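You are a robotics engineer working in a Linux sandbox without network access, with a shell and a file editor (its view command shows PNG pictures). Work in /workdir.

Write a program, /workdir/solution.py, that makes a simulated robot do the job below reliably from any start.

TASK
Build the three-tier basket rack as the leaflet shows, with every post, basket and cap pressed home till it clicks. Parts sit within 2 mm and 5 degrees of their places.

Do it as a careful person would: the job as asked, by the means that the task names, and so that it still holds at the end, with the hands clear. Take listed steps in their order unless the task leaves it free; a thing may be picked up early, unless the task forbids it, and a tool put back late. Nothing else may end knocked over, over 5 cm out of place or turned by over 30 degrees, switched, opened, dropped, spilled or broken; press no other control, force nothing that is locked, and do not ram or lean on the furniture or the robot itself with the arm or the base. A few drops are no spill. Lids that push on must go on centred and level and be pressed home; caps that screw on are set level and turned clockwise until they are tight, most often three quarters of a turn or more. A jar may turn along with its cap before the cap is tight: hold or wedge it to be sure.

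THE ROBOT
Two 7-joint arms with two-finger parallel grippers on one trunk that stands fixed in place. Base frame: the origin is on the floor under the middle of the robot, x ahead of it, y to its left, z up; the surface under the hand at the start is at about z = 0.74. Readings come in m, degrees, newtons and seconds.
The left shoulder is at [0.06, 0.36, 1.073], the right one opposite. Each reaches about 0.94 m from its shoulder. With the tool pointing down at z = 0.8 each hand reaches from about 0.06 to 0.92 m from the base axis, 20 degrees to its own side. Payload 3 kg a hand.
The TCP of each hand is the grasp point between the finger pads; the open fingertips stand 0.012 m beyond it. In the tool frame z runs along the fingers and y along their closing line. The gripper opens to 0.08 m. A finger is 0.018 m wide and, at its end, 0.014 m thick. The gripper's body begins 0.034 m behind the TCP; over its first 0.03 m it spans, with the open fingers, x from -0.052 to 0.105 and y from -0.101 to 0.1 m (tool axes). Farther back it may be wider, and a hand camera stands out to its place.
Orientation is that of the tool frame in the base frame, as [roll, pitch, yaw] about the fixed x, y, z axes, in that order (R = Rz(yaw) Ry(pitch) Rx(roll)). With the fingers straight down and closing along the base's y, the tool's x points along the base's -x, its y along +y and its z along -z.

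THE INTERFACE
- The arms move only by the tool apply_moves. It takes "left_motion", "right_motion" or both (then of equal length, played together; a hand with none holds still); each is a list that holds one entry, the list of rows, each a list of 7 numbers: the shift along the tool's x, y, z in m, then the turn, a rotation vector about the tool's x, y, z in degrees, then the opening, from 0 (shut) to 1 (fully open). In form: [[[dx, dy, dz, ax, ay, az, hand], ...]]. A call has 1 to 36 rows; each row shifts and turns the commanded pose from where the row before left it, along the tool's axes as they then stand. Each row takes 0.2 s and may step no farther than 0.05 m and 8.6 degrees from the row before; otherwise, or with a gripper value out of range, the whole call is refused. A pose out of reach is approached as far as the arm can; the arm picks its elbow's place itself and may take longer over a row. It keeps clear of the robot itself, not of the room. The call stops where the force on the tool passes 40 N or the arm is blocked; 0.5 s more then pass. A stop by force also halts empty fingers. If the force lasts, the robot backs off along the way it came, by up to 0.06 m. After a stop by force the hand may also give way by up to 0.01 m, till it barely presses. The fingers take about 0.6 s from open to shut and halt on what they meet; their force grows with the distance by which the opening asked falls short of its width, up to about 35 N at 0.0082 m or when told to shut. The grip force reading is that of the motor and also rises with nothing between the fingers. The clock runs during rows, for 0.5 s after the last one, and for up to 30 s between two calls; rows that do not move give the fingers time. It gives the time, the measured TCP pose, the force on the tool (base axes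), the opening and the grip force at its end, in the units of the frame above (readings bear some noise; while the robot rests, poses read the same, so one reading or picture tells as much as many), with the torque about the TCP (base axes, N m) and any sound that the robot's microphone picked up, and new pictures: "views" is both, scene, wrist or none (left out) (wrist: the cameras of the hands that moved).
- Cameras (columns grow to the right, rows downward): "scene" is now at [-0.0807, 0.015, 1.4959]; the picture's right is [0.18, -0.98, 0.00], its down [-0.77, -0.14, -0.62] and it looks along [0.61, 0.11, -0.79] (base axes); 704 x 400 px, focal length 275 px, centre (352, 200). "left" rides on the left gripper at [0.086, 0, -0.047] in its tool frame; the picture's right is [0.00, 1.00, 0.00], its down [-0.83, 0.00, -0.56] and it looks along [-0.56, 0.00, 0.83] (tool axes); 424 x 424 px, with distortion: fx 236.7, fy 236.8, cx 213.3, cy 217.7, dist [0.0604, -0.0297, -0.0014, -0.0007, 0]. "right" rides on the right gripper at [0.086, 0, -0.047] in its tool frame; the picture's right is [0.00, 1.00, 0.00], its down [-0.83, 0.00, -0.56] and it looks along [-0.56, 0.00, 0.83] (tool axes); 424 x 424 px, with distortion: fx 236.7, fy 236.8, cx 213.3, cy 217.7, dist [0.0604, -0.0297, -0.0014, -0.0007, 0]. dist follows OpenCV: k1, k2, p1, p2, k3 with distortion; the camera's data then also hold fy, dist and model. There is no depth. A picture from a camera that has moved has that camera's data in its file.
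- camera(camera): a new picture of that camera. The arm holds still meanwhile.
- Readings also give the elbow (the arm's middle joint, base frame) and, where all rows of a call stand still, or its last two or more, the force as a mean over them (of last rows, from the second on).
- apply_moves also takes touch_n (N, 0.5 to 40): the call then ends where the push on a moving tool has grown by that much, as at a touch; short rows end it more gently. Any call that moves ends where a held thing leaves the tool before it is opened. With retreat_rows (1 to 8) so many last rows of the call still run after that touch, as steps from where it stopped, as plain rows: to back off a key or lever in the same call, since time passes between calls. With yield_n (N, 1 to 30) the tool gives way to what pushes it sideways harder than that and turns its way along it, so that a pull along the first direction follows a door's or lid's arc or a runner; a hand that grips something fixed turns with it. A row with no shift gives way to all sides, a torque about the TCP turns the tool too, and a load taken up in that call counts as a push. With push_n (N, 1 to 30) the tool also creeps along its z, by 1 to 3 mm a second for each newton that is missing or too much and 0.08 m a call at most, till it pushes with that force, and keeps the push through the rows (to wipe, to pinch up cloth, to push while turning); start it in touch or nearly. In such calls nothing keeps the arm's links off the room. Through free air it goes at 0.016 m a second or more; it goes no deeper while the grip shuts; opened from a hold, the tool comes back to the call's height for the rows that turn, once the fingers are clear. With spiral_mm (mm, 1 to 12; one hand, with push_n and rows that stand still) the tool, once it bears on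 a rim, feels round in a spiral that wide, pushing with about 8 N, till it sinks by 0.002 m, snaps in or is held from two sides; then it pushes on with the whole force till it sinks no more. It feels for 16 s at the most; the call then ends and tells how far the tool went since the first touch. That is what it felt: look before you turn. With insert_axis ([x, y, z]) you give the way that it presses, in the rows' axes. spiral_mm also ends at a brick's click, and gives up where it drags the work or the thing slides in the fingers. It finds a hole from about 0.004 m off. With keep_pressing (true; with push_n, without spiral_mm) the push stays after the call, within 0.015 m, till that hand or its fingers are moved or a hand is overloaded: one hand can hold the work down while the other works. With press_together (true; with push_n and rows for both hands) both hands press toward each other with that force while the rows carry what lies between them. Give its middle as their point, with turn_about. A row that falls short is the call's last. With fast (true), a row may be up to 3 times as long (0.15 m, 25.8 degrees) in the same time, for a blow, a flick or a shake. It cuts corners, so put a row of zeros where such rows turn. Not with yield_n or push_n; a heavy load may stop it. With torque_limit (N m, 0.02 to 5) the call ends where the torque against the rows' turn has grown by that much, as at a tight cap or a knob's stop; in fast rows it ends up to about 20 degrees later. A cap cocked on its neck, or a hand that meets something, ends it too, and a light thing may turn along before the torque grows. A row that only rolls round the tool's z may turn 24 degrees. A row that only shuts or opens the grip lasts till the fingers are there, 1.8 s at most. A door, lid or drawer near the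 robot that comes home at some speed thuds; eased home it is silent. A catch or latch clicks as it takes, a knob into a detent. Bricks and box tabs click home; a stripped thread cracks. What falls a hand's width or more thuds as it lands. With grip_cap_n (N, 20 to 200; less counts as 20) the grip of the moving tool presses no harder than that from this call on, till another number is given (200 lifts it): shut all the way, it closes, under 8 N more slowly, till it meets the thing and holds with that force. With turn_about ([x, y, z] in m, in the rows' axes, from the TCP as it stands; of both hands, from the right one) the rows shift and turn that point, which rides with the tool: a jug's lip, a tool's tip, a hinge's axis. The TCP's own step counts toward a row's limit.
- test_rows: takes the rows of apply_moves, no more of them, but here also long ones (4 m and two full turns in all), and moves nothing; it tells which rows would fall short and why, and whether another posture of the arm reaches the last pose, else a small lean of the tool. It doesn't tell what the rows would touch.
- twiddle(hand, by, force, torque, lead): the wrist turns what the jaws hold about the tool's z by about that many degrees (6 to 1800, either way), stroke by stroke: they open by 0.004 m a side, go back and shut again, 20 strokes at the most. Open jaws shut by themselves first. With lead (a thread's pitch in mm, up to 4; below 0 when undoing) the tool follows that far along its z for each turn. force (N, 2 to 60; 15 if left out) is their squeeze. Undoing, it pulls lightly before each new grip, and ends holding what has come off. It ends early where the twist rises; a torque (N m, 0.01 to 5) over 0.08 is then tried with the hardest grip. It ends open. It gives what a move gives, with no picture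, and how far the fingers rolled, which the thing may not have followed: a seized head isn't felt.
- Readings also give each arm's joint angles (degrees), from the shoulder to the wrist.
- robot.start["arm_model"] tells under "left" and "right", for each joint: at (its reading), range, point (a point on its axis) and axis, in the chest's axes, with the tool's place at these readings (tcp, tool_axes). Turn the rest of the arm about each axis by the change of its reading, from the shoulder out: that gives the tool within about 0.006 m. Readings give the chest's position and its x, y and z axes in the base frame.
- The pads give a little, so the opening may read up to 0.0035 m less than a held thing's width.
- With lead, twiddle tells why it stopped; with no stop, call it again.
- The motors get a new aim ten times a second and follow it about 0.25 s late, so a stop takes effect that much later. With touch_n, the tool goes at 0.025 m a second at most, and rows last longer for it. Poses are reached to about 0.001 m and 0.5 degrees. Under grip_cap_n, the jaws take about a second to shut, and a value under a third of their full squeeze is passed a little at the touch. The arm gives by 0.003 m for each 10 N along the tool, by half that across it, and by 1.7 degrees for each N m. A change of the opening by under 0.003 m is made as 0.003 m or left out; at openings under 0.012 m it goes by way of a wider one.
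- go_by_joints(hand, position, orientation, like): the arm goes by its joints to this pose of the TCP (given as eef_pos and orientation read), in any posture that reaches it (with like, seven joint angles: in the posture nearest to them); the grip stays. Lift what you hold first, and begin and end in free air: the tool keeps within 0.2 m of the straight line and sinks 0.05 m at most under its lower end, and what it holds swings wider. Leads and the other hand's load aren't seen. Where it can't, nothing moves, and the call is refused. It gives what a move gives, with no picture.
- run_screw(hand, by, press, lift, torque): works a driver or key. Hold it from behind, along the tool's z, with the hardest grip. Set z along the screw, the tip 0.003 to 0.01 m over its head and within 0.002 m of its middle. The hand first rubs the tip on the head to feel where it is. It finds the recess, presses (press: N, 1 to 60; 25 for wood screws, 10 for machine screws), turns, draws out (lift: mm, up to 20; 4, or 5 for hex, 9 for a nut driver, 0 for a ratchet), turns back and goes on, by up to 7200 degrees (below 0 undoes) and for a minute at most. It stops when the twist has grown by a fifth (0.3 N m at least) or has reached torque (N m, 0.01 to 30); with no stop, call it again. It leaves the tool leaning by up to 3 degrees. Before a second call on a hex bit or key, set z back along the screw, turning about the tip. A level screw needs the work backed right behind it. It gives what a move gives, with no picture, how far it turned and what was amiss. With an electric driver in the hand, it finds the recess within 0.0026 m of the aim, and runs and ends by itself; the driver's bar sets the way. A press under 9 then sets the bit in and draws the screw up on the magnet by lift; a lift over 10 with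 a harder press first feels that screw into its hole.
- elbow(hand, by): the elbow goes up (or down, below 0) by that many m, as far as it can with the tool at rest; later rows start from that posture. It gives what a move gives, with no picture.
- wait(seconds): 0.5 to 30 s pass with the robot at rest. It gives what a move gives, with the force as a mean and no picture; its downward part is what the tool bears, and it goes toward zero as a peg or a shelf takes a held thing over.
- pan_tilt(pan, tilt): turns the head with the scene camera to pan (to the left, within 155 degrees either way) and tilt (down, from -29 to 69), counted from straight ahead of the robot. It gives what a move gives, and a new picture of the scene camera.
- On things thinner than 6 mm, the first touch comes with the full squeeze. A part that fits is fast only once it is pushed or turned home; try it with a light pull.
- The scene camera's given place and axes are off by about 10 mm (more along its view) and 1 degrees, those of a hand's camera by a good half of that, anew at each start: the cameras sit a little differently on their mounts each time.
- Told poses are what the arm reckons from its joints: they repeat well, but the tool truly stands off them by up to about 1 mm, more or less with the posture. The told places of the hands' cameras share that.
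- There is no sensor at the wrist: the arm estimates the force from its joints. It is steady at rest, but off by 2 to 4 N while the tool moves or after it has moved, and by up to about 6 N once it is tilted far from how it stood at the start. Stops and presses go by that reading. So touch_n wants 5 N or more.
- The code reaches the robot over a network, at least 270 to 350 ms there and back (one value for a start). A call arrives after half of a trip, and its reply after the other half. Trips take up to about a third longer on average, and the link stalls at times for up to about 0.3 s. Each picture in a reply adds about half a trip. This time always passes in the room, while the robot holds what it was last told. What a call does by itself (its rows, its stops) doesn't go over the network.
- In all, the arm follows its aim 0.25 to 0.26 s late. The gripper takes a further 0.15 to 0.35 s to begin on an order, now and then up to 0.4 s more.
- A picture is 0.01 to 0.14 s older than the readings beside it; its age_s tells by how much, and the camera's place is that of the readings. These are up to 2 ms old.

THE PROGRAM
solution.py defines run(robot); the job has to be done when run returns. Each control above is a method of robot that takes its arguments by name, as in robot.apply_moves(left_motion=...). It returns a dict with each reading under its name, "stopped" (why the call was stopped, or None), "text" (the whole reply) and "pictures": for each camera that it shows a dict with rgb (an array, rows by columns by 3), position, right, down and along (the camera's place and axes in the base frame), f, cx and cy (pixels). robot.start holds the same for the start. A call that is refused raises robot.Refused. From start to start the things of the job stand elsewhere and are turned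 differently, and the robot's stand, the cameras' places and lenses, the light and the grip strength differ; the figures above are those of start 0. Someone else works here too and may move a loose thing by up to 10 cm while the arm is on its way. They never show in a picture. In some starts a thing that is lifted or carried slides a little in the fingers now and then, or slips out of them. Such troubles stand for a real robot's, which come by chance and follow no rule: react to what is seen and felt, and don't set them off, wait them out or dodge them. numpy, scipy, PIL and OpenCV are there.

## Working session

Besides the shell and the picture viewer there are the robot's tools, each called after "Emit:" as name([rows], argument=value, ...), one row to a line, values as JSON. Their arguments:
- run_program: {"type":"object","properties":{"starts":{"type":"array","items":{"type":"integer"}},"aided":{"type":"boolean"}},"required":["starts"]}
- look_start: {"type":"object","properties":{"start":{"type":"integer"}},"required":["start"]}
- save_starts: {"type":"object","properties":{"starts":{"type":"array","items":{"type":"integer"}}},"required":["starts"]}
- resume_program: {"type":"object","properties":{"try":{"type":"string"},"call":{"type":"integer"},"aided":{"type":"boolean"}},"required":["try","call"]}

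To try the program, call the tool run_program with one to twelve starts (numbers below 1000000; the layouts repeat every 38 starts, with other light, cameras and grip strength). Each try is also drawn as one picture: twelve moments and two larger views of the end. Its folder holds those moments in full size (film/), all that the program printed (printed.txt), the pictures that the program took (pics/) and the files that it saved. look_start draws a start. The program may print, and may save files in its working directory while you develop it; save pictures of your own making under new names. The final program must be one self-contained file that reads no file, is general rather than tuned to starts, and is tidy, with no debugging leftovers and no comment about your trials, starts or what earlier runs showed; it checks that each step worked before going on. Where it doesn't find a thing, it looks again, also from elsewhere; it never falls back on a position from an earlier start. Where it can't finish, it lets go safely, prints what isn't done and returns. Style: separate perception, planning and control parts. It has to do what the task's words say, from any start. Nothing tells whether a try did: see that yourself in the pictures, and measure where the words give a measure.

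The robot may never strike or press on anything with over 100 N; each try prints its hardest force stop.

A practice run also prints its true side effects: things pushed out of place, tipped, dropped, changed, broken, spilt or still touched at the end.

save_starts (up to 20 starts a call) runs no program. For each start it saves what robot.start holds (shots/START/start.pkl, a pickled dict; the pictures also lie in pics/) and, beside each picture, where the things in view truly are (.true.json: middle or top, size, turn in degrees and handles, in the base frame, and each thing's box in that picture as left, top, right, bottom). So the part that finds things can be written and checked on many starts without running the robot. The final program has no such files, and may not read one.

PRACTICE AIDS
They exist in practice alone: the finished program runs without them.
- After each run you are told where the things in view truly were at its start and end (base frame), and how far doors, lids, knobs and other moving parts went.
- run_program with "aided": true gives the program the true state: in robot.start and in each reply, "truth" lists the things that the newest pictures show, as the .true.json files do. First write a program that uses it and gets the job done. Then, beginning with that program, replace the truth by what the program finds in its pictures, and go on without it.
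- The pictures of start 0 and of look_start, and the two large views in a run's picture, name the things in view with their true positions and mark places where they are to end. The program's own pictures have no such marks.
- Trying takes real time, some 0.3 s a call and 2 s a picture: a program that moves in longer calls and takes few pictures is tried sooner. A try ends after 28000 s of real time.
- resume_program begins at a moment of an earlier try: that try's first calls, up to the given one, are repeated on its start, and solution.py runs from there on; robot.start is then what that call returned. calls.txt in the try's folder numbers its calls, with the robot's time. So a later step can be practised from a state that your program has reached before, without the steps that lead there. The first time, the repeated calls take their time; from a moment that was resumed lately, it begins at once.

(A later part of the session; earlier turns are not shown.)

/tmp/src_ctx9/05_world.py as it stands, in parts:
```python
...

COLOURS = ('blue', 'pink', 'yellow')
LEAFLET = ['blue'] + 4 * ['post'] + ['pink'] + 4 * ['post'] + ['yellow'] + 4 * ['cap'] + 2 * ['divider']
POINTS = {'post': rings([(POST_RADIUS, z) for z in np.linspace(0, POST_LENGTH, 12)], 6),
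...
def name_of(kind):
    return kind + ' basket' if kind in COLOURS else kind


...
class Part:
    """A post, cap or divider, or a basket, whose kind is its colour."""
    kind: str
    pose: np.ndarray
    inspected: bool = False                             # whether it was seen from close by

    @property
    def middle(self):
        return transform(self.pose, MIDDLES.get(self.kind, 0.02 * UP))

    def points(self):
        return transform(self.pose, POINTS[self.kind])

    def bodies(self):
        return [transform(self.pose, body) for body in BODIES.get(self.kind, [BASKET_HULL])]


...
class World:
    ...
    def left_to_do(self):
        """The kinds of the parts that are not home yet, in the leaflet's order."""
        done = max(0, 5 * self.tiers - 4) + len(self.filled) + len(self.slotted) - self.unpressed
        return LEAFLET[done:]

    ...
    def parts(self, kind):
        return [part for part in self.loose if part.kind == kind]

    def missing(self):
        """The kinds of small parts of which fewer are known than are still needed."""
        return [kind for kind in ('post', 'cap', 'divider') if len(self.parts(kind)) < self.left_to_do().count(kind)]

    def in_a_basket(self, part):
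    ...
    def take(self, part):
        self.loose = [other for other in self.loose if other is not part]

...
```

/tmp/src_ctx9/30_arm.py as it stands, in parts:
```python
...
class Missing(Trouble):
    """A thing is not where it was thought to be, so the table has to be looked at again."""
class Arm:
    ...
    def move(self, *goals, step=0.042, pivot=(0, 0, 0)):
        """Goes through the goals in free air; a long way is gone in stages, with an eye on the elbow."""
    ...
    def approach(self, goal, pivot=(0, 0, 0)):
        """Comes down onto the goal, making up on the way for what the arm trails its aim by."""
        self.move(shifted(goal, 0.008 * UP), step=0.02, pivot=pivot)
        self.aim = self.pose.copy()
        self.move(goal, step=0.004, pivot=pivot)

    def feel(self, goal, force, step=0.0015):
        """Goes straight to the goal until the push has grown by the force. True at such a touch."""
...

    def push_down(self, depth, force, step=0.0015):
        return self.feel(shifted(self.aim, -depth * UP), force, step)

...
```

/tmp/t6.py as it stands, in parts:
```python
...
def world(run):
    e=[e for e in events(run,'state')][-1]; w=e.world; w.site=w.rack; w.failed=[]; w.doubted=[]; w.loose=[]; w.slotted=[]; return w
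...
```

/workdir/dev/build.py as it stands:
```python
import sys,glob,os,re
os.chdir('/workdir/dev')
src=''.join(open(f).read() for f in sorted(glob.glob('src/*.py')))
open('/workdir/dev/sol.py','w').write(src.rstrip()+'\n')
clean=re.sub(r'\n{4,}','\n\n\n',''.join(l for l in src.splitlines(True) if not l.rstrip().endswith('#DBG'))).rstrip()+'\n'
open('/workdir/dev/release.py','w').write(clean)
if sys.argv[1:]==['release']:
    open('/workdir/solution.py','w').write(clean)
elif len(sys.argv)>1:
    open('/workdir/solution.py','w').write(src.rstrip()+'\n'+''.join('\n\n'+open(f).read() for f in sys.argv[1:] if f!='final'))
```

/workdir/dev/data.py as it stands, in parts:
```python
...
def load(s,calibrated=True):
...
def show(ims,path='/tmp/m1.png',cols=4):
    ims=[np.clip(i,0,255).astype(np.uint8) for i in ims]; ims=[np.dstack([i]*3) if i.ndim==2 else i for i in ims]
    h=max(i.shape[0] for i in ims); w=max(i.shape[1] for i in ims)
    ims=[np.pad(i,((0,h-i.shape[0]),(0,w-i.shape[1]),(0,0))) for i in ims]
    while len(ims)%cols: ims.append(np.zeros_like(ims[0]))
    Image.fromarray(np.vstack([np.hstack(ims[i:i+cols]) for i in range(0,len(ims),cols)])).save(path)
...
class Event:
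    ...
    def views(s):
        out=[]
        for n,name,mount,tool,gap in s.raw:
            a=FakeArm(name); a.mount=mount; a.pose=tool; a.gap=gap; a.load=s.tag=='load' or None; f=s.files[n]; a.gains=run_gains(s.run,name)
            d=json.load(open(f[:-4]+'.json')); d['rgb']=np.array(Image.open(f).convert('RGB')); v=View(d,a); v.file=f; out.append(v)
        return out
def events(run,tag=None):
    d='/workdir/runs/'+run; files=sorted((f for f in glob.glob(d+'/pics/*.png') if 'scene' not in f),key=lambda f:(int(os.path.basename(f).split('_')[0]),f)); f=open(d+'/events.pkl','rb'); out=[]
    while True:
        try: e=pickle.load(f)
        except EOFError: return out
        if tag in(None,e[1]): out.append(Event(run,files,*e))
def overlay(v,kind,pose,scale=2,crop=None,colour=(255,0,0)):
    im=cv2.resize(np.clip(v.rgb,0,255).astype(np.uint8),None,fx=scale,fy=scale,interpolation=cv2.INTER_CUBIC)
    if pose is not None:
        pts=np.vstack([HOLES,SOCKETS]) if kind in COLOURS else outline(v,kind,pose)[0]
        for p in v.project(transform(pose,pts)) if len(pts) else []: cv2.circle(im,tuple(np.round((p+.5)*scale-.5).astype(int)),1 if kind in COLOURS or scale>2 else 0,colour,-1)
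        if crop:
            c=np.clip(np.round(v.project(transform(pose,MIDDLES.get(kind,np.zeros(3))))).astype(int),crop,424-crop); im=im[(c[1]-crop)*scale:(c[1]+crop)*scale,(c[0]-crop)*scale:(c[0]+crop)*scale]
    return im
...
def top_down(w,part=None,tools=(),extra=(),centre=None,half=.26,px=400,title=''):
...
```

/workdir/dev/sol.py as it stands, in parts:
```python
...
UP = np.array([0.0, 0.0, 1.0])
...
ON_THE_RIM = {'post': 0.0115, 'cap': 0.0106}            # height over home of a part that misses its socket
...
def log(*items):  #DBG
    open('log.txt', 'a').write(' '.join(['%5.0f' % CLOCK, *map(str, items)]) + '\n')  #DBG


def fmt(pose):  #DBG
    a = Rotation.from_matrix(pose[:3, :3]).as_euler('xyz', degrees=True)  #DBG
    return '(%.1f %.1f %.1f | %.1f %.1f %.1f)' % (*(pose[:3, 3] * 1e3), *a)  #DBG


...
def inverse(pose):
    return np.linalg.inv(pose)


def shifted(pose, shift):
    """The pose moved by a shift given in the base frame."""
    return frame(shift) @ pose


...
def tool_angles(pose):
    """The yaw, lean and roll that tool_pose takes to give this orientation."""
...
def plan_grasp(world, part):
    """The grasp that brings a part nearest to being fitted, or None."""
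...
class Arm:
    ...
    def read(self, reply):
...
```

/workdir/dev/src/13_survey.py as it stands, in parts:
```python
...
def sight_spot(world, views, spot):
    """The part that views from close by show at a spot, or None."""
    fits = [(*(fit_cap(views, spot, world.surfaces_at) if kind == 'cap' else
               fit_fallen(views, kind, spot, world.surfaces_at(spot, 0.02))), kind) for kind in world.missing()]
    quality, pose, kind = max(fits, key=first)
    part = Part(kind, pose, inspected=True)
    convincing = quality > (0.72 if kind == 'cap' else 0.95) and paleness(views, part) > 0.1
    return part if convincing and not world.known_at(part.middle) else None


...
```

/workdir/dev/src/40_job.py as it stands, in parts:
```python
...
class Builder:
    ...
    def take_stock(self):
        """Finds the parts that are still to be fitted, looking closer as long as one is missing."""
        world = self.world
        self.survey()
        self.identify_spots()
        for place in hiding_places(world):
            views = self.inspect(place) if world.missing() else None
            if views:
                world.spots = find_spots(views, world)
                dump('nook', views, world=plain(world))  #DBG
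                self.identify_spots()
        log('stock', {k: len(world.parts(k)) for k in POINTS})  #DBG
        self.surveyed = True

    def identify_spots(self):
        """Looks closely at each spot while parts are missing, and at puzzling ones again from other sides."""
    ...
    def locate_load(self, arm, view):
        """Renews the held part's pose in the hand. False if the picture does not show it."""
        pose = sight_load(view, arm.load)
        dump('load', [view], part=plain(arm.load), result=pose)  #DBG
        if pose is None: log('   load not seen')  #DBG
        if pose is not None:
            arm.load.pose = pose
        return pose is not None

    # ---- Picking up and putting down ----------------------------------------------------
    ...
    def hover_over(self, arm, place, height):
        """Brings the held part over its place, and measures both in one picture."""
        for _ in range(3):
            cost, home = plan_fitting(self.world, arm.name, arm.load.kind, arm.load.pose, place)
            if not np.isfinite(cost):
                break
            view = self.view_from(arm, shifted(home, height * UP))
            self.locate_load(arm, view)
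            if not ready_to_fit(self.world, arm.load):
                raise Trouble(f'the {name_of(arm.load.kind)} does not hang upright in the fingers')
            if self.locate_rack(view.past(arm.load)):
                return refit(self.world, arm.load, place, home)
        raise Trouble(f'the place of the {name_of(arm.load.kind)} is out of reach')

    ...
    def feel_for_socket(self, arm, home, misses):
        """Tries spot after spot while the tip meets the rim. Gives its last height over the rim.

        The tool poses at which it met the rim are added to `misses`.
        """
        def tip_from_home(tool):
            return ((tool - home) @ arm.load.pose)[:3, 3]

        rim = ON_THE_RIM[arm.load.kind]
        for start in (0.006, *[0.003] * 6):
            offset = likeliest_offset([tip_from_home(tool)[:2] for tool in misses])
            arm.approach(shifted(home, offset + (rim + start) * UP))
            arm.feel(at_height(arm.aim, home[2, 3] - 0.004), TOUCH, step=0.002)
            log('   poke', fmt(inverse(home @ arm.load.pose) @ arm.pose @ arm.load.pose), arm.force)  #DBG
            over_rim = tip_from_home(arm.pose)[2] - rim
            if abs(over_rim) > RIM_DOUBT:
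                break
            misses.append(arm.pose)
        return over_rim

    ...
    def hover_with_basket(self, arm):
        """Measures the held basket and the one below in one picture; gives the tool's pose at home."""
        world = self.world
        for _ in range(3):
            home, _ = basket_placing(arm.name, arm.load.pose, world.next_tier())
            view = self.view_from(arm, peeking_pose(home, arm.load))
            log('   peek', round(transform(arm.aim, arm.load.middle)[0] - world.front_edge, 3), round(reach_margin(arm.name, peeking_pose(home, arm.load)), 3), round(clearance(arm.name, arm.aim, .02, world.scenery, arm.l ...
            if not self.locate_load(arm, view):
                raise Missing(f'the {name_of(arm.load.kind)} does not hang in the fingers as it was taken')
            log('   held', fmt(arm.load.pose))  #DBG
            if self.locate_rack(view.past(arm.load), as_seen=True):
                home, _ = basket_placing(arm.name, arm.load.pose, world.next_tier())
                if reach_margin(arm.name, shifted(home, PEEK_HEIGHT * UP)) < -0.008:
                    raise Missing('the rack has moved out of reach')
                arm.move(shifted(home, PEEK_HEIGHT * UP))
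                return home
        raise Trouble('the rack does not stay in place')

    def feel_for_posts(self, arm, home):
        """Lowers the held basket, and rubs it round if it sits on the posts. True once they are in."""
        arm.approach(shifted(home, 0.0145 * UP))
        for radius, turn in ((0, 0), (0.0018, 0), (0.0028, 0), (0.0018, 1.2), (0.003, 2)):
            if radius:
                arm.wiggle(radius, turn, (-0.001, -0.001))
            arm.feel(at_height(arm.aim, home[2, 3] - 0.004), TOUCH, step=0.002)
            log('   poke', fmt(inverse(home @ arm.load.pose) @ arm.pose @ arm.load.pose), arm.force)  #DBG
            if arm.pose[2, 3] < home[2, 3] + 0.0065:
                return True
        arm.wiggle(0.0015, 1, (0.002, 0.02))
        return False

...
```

```bash
cd /workdir/dev; ./pe <<'EOF'
sub('40_job.py', '''            if not self.locate_load(arm, view):
                raise Missing(f'the {name_of(arm.load.kind)} does not hang in the fingers as it was taken')
''', '''            self.locate_load(arm, view)
''')
sub('40_job.py', '''        """Renews the held part's pose in the hand. False if the picture does not show it."""''', '''        """Renews the held part's pose in the hand, if the picture shows it."""''')
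sub('40_job.py', '''            arm.load.pose = pose
        return pose is not None
''', '''            arm.load.pose = pose
''')
sub('40_job.py', '''        arm.approach(shifted(home, 0.0145 * UP))
''', '''        arm.lower(shifted(home, 0.0225 * UP))
        arm.approach(shifted(home, 0.0145 * UP))
''')
sub('40_job.py', '''        rim = ON_THE_RIM[arm.load.kind]
''', '''        rim = ON_THE_RIM[arm.load.kind]
        arm.lower(shifted(home, (rim + 0.014) * UP))
''')
sub('30_arm.py', '''    def push_down(self''', '''    def lower(self, goal):
        """Takes the load down to the goal, through what ought to be free air."""
        if self.feel(goal, 10, step=0.004):
            raise Missing(f'something is in the way of the {name_of(self.load.kind)}')

    def push_down(self''')
sub('05_world.py', '''    inspected: bool = False                             # whether it was seen from close by
''', '''    inspected: bool = False                             # whether it was seen from close by
    quality: float = np.inf                             # of its fit to the pictures; beyond doubt from 1 on
''')
sub('05_world.py', '''        """The kinds of small parts of which fewer are known than are still needed."""
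        return [kind for kind in ('post', 'cap', 'divider') if len(self.parts(kind)) < self.left_to_do().count(kind)]
''', '''        """The kinds of small parts of which fewer are known for sure than are still needed."""
        return [kind for kind in WIDTHS_SMALL
                if sum(part.quality > 1 for part in self.parts(kind)) < self.left_to_do().count(kind)]

    def forget_surplus(self):
        """There are no spare parts, so the weakest finds beyond those that are needed are mistakes."""
        for kind in WIDTHS_SMALL:
            for part in sorted(self.parts(kind), key=lambda part: -part.quality)[self.left_to_do().count(kind):]:
                self.take(part)
'''.replace('WIDTHS_SMALL','SMALL_KINDS'))
sub('05_world.py', '''COLOURS = ('blue', 'pink', 'yellow')
''', '''COLOURS, SMALL_KINDS = ('blue', 'pink', 'yellow'), ('post', 'cap', 'divider')
''')
sub('13_survey.py', "part = Part(kind, pose, inspected=True)", "part = Part(kind, pose, inspected=True, quality=quality)")
sub('40_job.py', '''                self.identify_spots()
        log('stock''', '''                self.identify_spots()
        world.forget_surplus()
        log('stock''')
EOF
python3 build.py; python3 lint.py; grep -n "pivot" src/*.py | grep -i approach; sed -n 80,120p data.py; for s in 310 316 327; do grep -n "divider" ../runs/047_start$s/log.txt | grep "spot\|locate\|grip\|drag" | tail -6 | cut -c1-170; done
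```

```text
unused []
unused local basket_grasps {'world'}
3008 lines; 0 over 120; max 120
src/30_arm.py:122:    def approach(self, goal, pivot=(0, 0, 0)):
    for p in pts[np.argsort(pts[:,2])]: h=np.clip((p[2]-w.table)/.16,0,1); cv2.circle(im,P(p),2,(int(120*(1-h)),int(200*(1-h)),int(120+135*h)),-1)
    for e in extra:
        for p in e: cv2.circle(im,P(p),1,(200,0,200),-1)
    if part:
        for p in part.points(): cv2.circle(im,P(p),2,(255,0,0),-1)
    for t,o in tools:
        for lo,hi in hand_boxes(o)[:6]: cv2.polylines(im,[cv2.convexHull(np.array([P(p) for p in transform(t,box(lo,hi))]))],True,(0,0,0),1)
    cv2.putText(im,title,(4,14),0,.45,(0,0,0),1); return im
def cases():
    return [(r,c,unplain(w),i) for r,c,w,i in pickle.load(open('/workdir/dev/cases.pkl','rb'))]
422: 1779    spot [0.51  0.168 0.749] ('divider', '(486.7 212.7 751.6 | 74.7 0.0 90.9)')
427: 1787    locate divider (486.7 212.7 751.6 | 74.7 0.0 90.9) -> (486.5 213.4 752.5 | 74.4 0.0 91.0)
428: 1794    grip divider 0.0 [-0.4, 0.5, 3.5]
436: 1851    spot [0.513 0.168 0.749] ('divider', '(486.4 213.3 751.9 | 74.3 0.2 90.7)')
441: 1859    locate divider (486.4 213.3 751.9 | 74.3 0.2 90.7) -> (486.3 213.6 752.3 | 74.0 0.2 90.8)
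442: 1867    grip divider 0.0 [1.0, 1.1, 4.2]
571: 2392    spot [0.474 0.36  0.749] ('divider', '(454.2 310.0 751.6 | 72.2 0.5 90.9)')
576: 2400    locate divider (454.2 310.0 751.6 | 72.2 0.5 90.9) -> (452.9 309.7 752.6 | 72.1 0.5 91.0)
577: 2406    grip divider 0.0 [-1.4, 1.6, -3.1]
584: 2459    spot [0.456 0.354 0.749] ('divider', '(453.7 310.4 751.7 | 71.7 0.6 90.7)')
589: 2467    locate divider (453.7 310.4 751.7 | 71.7 0.6 90.7) -> (452.7 310.0 752.4 | 71.8 0.6 90.9)
590: 2474    grip divider 0.0 [0.1, 1.7, -2.2]
489: 2099    spot [ 0.639 -0.12   0.74 ] ('divider', '(637.0 -78.6 741.9 | 77.0 0.1 -0.2)')
508: 2173    locate divider (637.0 -78.6 741.9 | 77.0 0.1 -0.2) -> (637.5 -78.4 742.9 | 77.8 0.1 -0.2)
509: 2180    grip divider 0.0 [1.1, -1.4, 0.1]
517: 2247    spot [ 0.684 -0.108  0.74 ] ('divider', '(637.1 -78.7 740.9 | 77.0 0.3 0.4)')
534: 2323    locate divider (637.1 -78.7 740.9 | 77.0 0.3 0.4) -> (638.1 -79.2 741.9 | 77.8 0.1 -0.3)
535: 2330    grip divider 0.0 [0.4, -1.7, -1.7]
```

```bash
cd /workdir/dev; ./pe <<'EOF'
sub('30_arm.py', "def approach(self, goal, pivot=(0, 0, 0)):", "def approach(self, goal):")
sub('30_arm.py', "self.move(shifted(goal, 0.008 * UP), step=0.02, pivot=pivot)", "self.move(shifted(goal, 0.008 * UP), step=0.02)")
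sub('30_arm.py', "self.move(goal, step=0.004, pivot=pivot)", "self.move(goal, step=0.004)")
EOF
cat > /tmp/a.py <<'EOF'
from data import *
ims=[];ims2=[]
for s in (310,316,327,331):
    run=f'047_start{s}'
    ev=events(run)
    sp=[e for e in ev if e.tag=='spot' and e.result is not None and e.result.kind=='divider'][-1]
    w=sp.world; w.site=w.rack; part=sp.result; w.loose.append(part)
    g=plan_grasp(w,part)
    print(s,fmt(part.pose),[fmt(inverse(b)@part.pose) for b in w.boards if np.linalg.norm(b[:3,3]-part.middle)<.25], g and (round(g.cost,1),tool_angles(g.tool).round()))
    ims.append(overlay(sp.views[0],'divider',part.pose,2,106))
    ims2.append(top_down(w,part,[(g.tool,g.opening)] if g else [],half=.14,px=424))
show(ims+ims2)
EOF
cp /tmp/a.py a.py; ./py -W ignore a.py
```

```text
310 (486.4 213.3 751.9 | 74.3 0.2 90.7) ['(9.4 -44.7 3.0 | 74.3 0.2 90.7)'] (np.float64(40.8), array([-89.,  -0., -16.]))
316 (453.7 310.4 751.7 | 71.7 0.6 90.7) ['(12.7 -40.6 2.4 | 71.7 0.6 90.7)'] (np.float64(39.3), array([-89.,  -1., -18.]))
327 (637.1 -78.7 740.9 | 77.0 0.3 0.4) ['(7.1 182.3 -7.8 | 77.0 0.3 0.4)'] (np.float64(27.0), array([-180.,   -0.,  -13.]))
331 (667.8 -47.6 929.8 | 91.7 0.0 114.5) [] None
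```

View /tmp/m1.png

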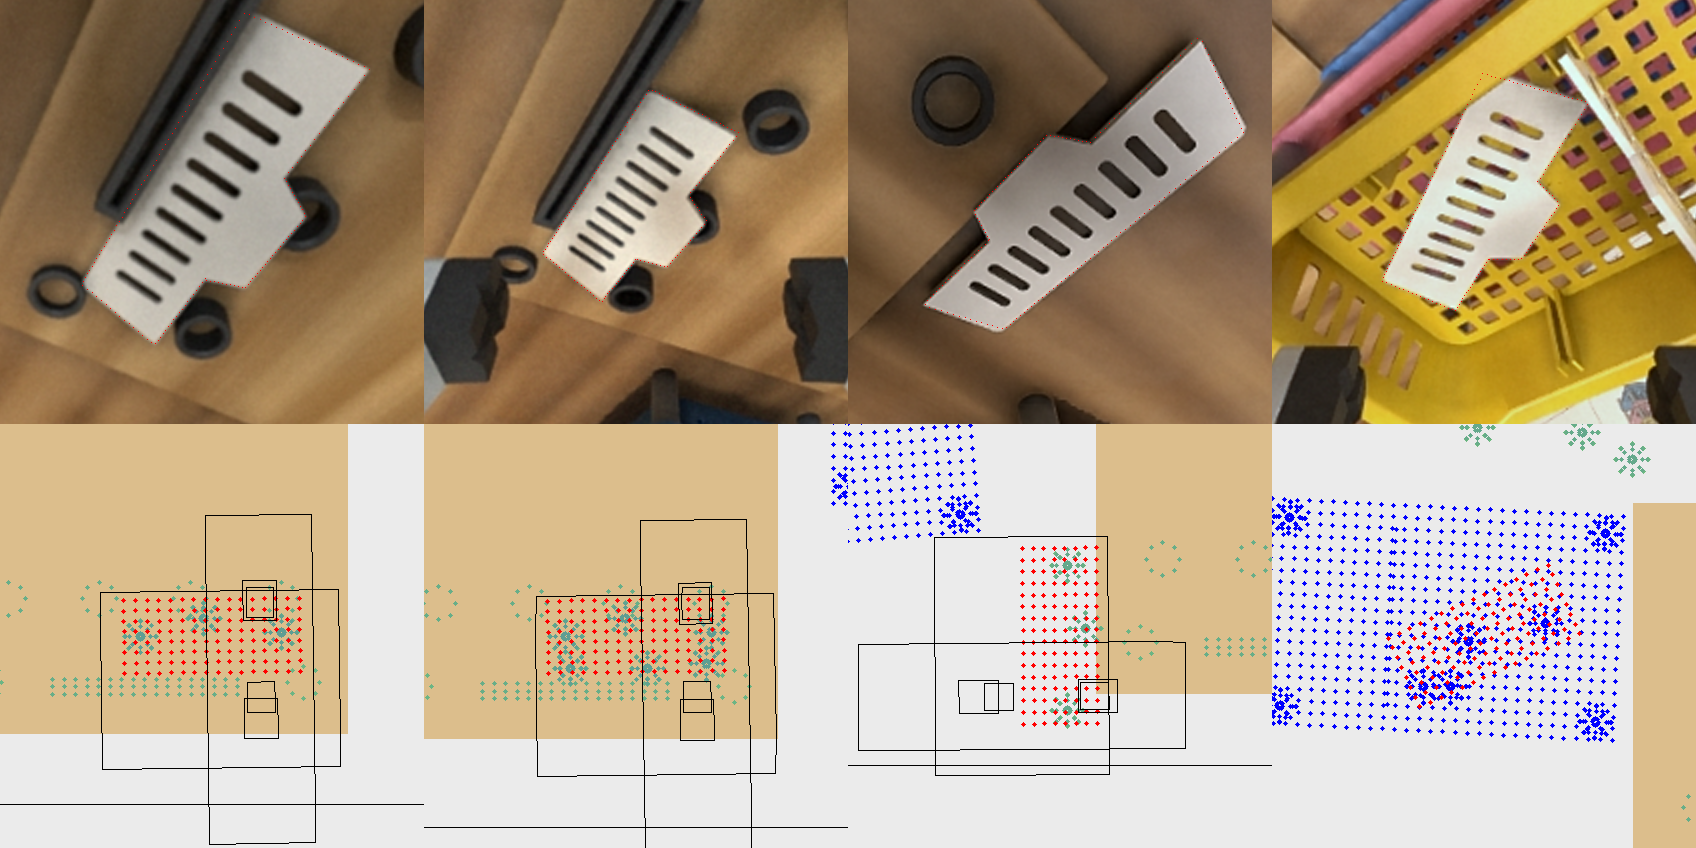

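```bash
cd /workdir/dev; cat > /tmp/q.py <<'EOF'
import glob,re,collections
grips=collections.Counter(); slips=collections.Counter(); where=[]
for f in sorted(glob.glob('/workdir/runs/0[234]*_*/log.txt')):
    L=open(f).read().split('\n'); last=None
    for i,l in enumerate(L):
        m=re.search(r'grip (\w+) (\S+)',l)
        if m and float(m[2])>0.0005: grips[m[1]]+=1; last=(m[1],int(l.split()[0]))
        if 'slipped out' in l and not any('INJECT' in x or 'injected' in x for x in L[max(0,i-4):i]):
            k=re.search(r'the (\w+)',l.split('TROUBLE')[1])[1]; slips[k]+=1
            if k not in('cap','post'): where.append((f.split('/')[3],l.split()[0],k,last,[x[:130] for x in L[i-2:i] if 'STOP' in x]))
print(grips,slips)
for w in where: print(w)
EOF
python3 /tmp/q.py | cut -c1-260; python3 digest.py 047 | grep -c DROPdivider; python3 digest.py 045 | grep DROPdivider | cut -c1-200
```

```text
Counter({'post': 1236, 'cap': 771, 'divider': 183, 'pink': 155, 'yellow': 155, 'blue': 138}) Counter({'cap': 16, 'post': 13, 'yellow': 5, 'blue': 2, 'divider': 1})
('036_start120', '393', 'blue', ('blue', 386), ['  393    STOP stopped in row 5 (left hand): the held thing left the tool; the commanded pose is now the measured one (578.8 -51.6 '])
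('039_start166', '714', 'yellow', ('yellow', 706), ['  714    STOP stopped in row 5 (right hand): the held thing left the tool; the commanded pose is now the measured one (632.1 -147.'])
('041_start220', '626', 'yellow', ('yellow', 622), ['  626    STOP stopped in row 6 (right hand): the held thing left the tool; the commanded pose is now the measured one (823.8 -336.'])
('043_start204', '1296', 'divider', ('divider', 1287), [' 1296    STOP stopped in row 4 (right hand): the held thing left the tool; the commanded pose is now the measured one (540.1 -141.'])
('044_start238', '546', 'yellow', ('yellow', 536), ['  546    STOP stopped in row 8 (right hand): the held thing left the tool; the commanded pose is now the measured one (578.8 -10.9'])
('045_start250', '185', 'blue', ('blue', 181), ['  185    STOP stopped in row 5 (right hand): the held thing left the tool; the commanded pose is now the measured one (695.9 -22.1'])
('046_start285', '590', 'yellow', ('yellow', 585), ['  590    STOP stopped in row 9 (right hand): the held thing left the tool; the commanded pose is now the measured one (710.6 -154.'])
('047_start316', '800', 'yellow', ('yellow', 780), ['  800    STOP stopped in row 10 (right hand): the held thing left the tool; the commanded pose is now the measured one (687.4 -327'])
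7
 2010 DROPdivider [0.69 0.138 0.996] aside - - - - g:rf aside - - - divider@683,152,952 - - - - - - - - - - - - - - - - - - - - - - - - g:lh - - - - divider@678,168,949 - - - divider@630,98,957 g:lh H
 877 DROPdivider [ 0.608 -0.009 1.055] divider@474,148,753 g:rf g:lh divider@473,143,752 g:lh divider@476,128,751 divider@488,88,747 divider@480,70,741 divider@437,58,742 g:lh HO HO
 1048 DROPdivider [ 0.683 -0.02 1.041] - - - - - divider@676,-48,947 - divider@676,-48,946 divider@676,-48,949 divider@676,-49,948 divider@676,-48,946 divider@676,-48,949 divider@676,-48,948
 1493 DROPdivider [0.6 0.225 0.98 ] divider@562,242,757 SHIFT g:rf g:lh HO HO
 1097 DROPdivider [0.648 0.089 1.054] divider@551,250,767 g:rf g:lh divider@551,250,767 g:lh divider@551,250,767 divider@651,240,751 g:lh HO HO
 758 DROPdivider [0.524 0.23 0.935] - - - - g:rf - - - - - - - - - - - - - - - - - - - - - - - - - - - -
 1063 DROPdivider [ 0.584 -0.043 1.054] - - - - - - - - - - - - - - - - g:lf - - - - - - - - - - - - - - - - - - - - - - - - - - - - - - - - - - - - - - - - - - - - - - - - - - - - - - - - - - - - - -
```

```bash
cd /workdir/dev; python3 build.py final; python3 lint.py; cp -r src /tmp/src_ctx10a; tail -5 ../solution.py; (./py -W ignore dry.py > /tmp/dry.out 2>&1 &) ; sleep 45; cat /tmp/dry.out | cut -c1-150
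```

```text
unused []
unused local basket_grasps {'world'}
3008 lines; 0 over 120; max 120
    except robot.Refused as refusal:
        print(f'The robot refused a call: {refusal}')
    builder.finish()
    left_to_do = builder.world.left_to_do()
    print('Not done: ' + ', '.join(left_to_do) + '.' if left_to_do else 'The rack is built.')
0 left 0 sim 640 aside 1 ho 2 raised 0 rim 1 room 0.004 left t=177 pink | reach -0.063 right t=466 cap []
1 left 0 sim 593 aside 0 ho 0 raised 0 rim 1 room -0.005 left t=186 pink | reach -0.008 left t=188 pink []
2 left 0 sim 587 aside 0 ho 0 raised 0 rim 0  []
3 left 0 sim 606 aside 1 ho 0 raised 0 rim 1  []
```

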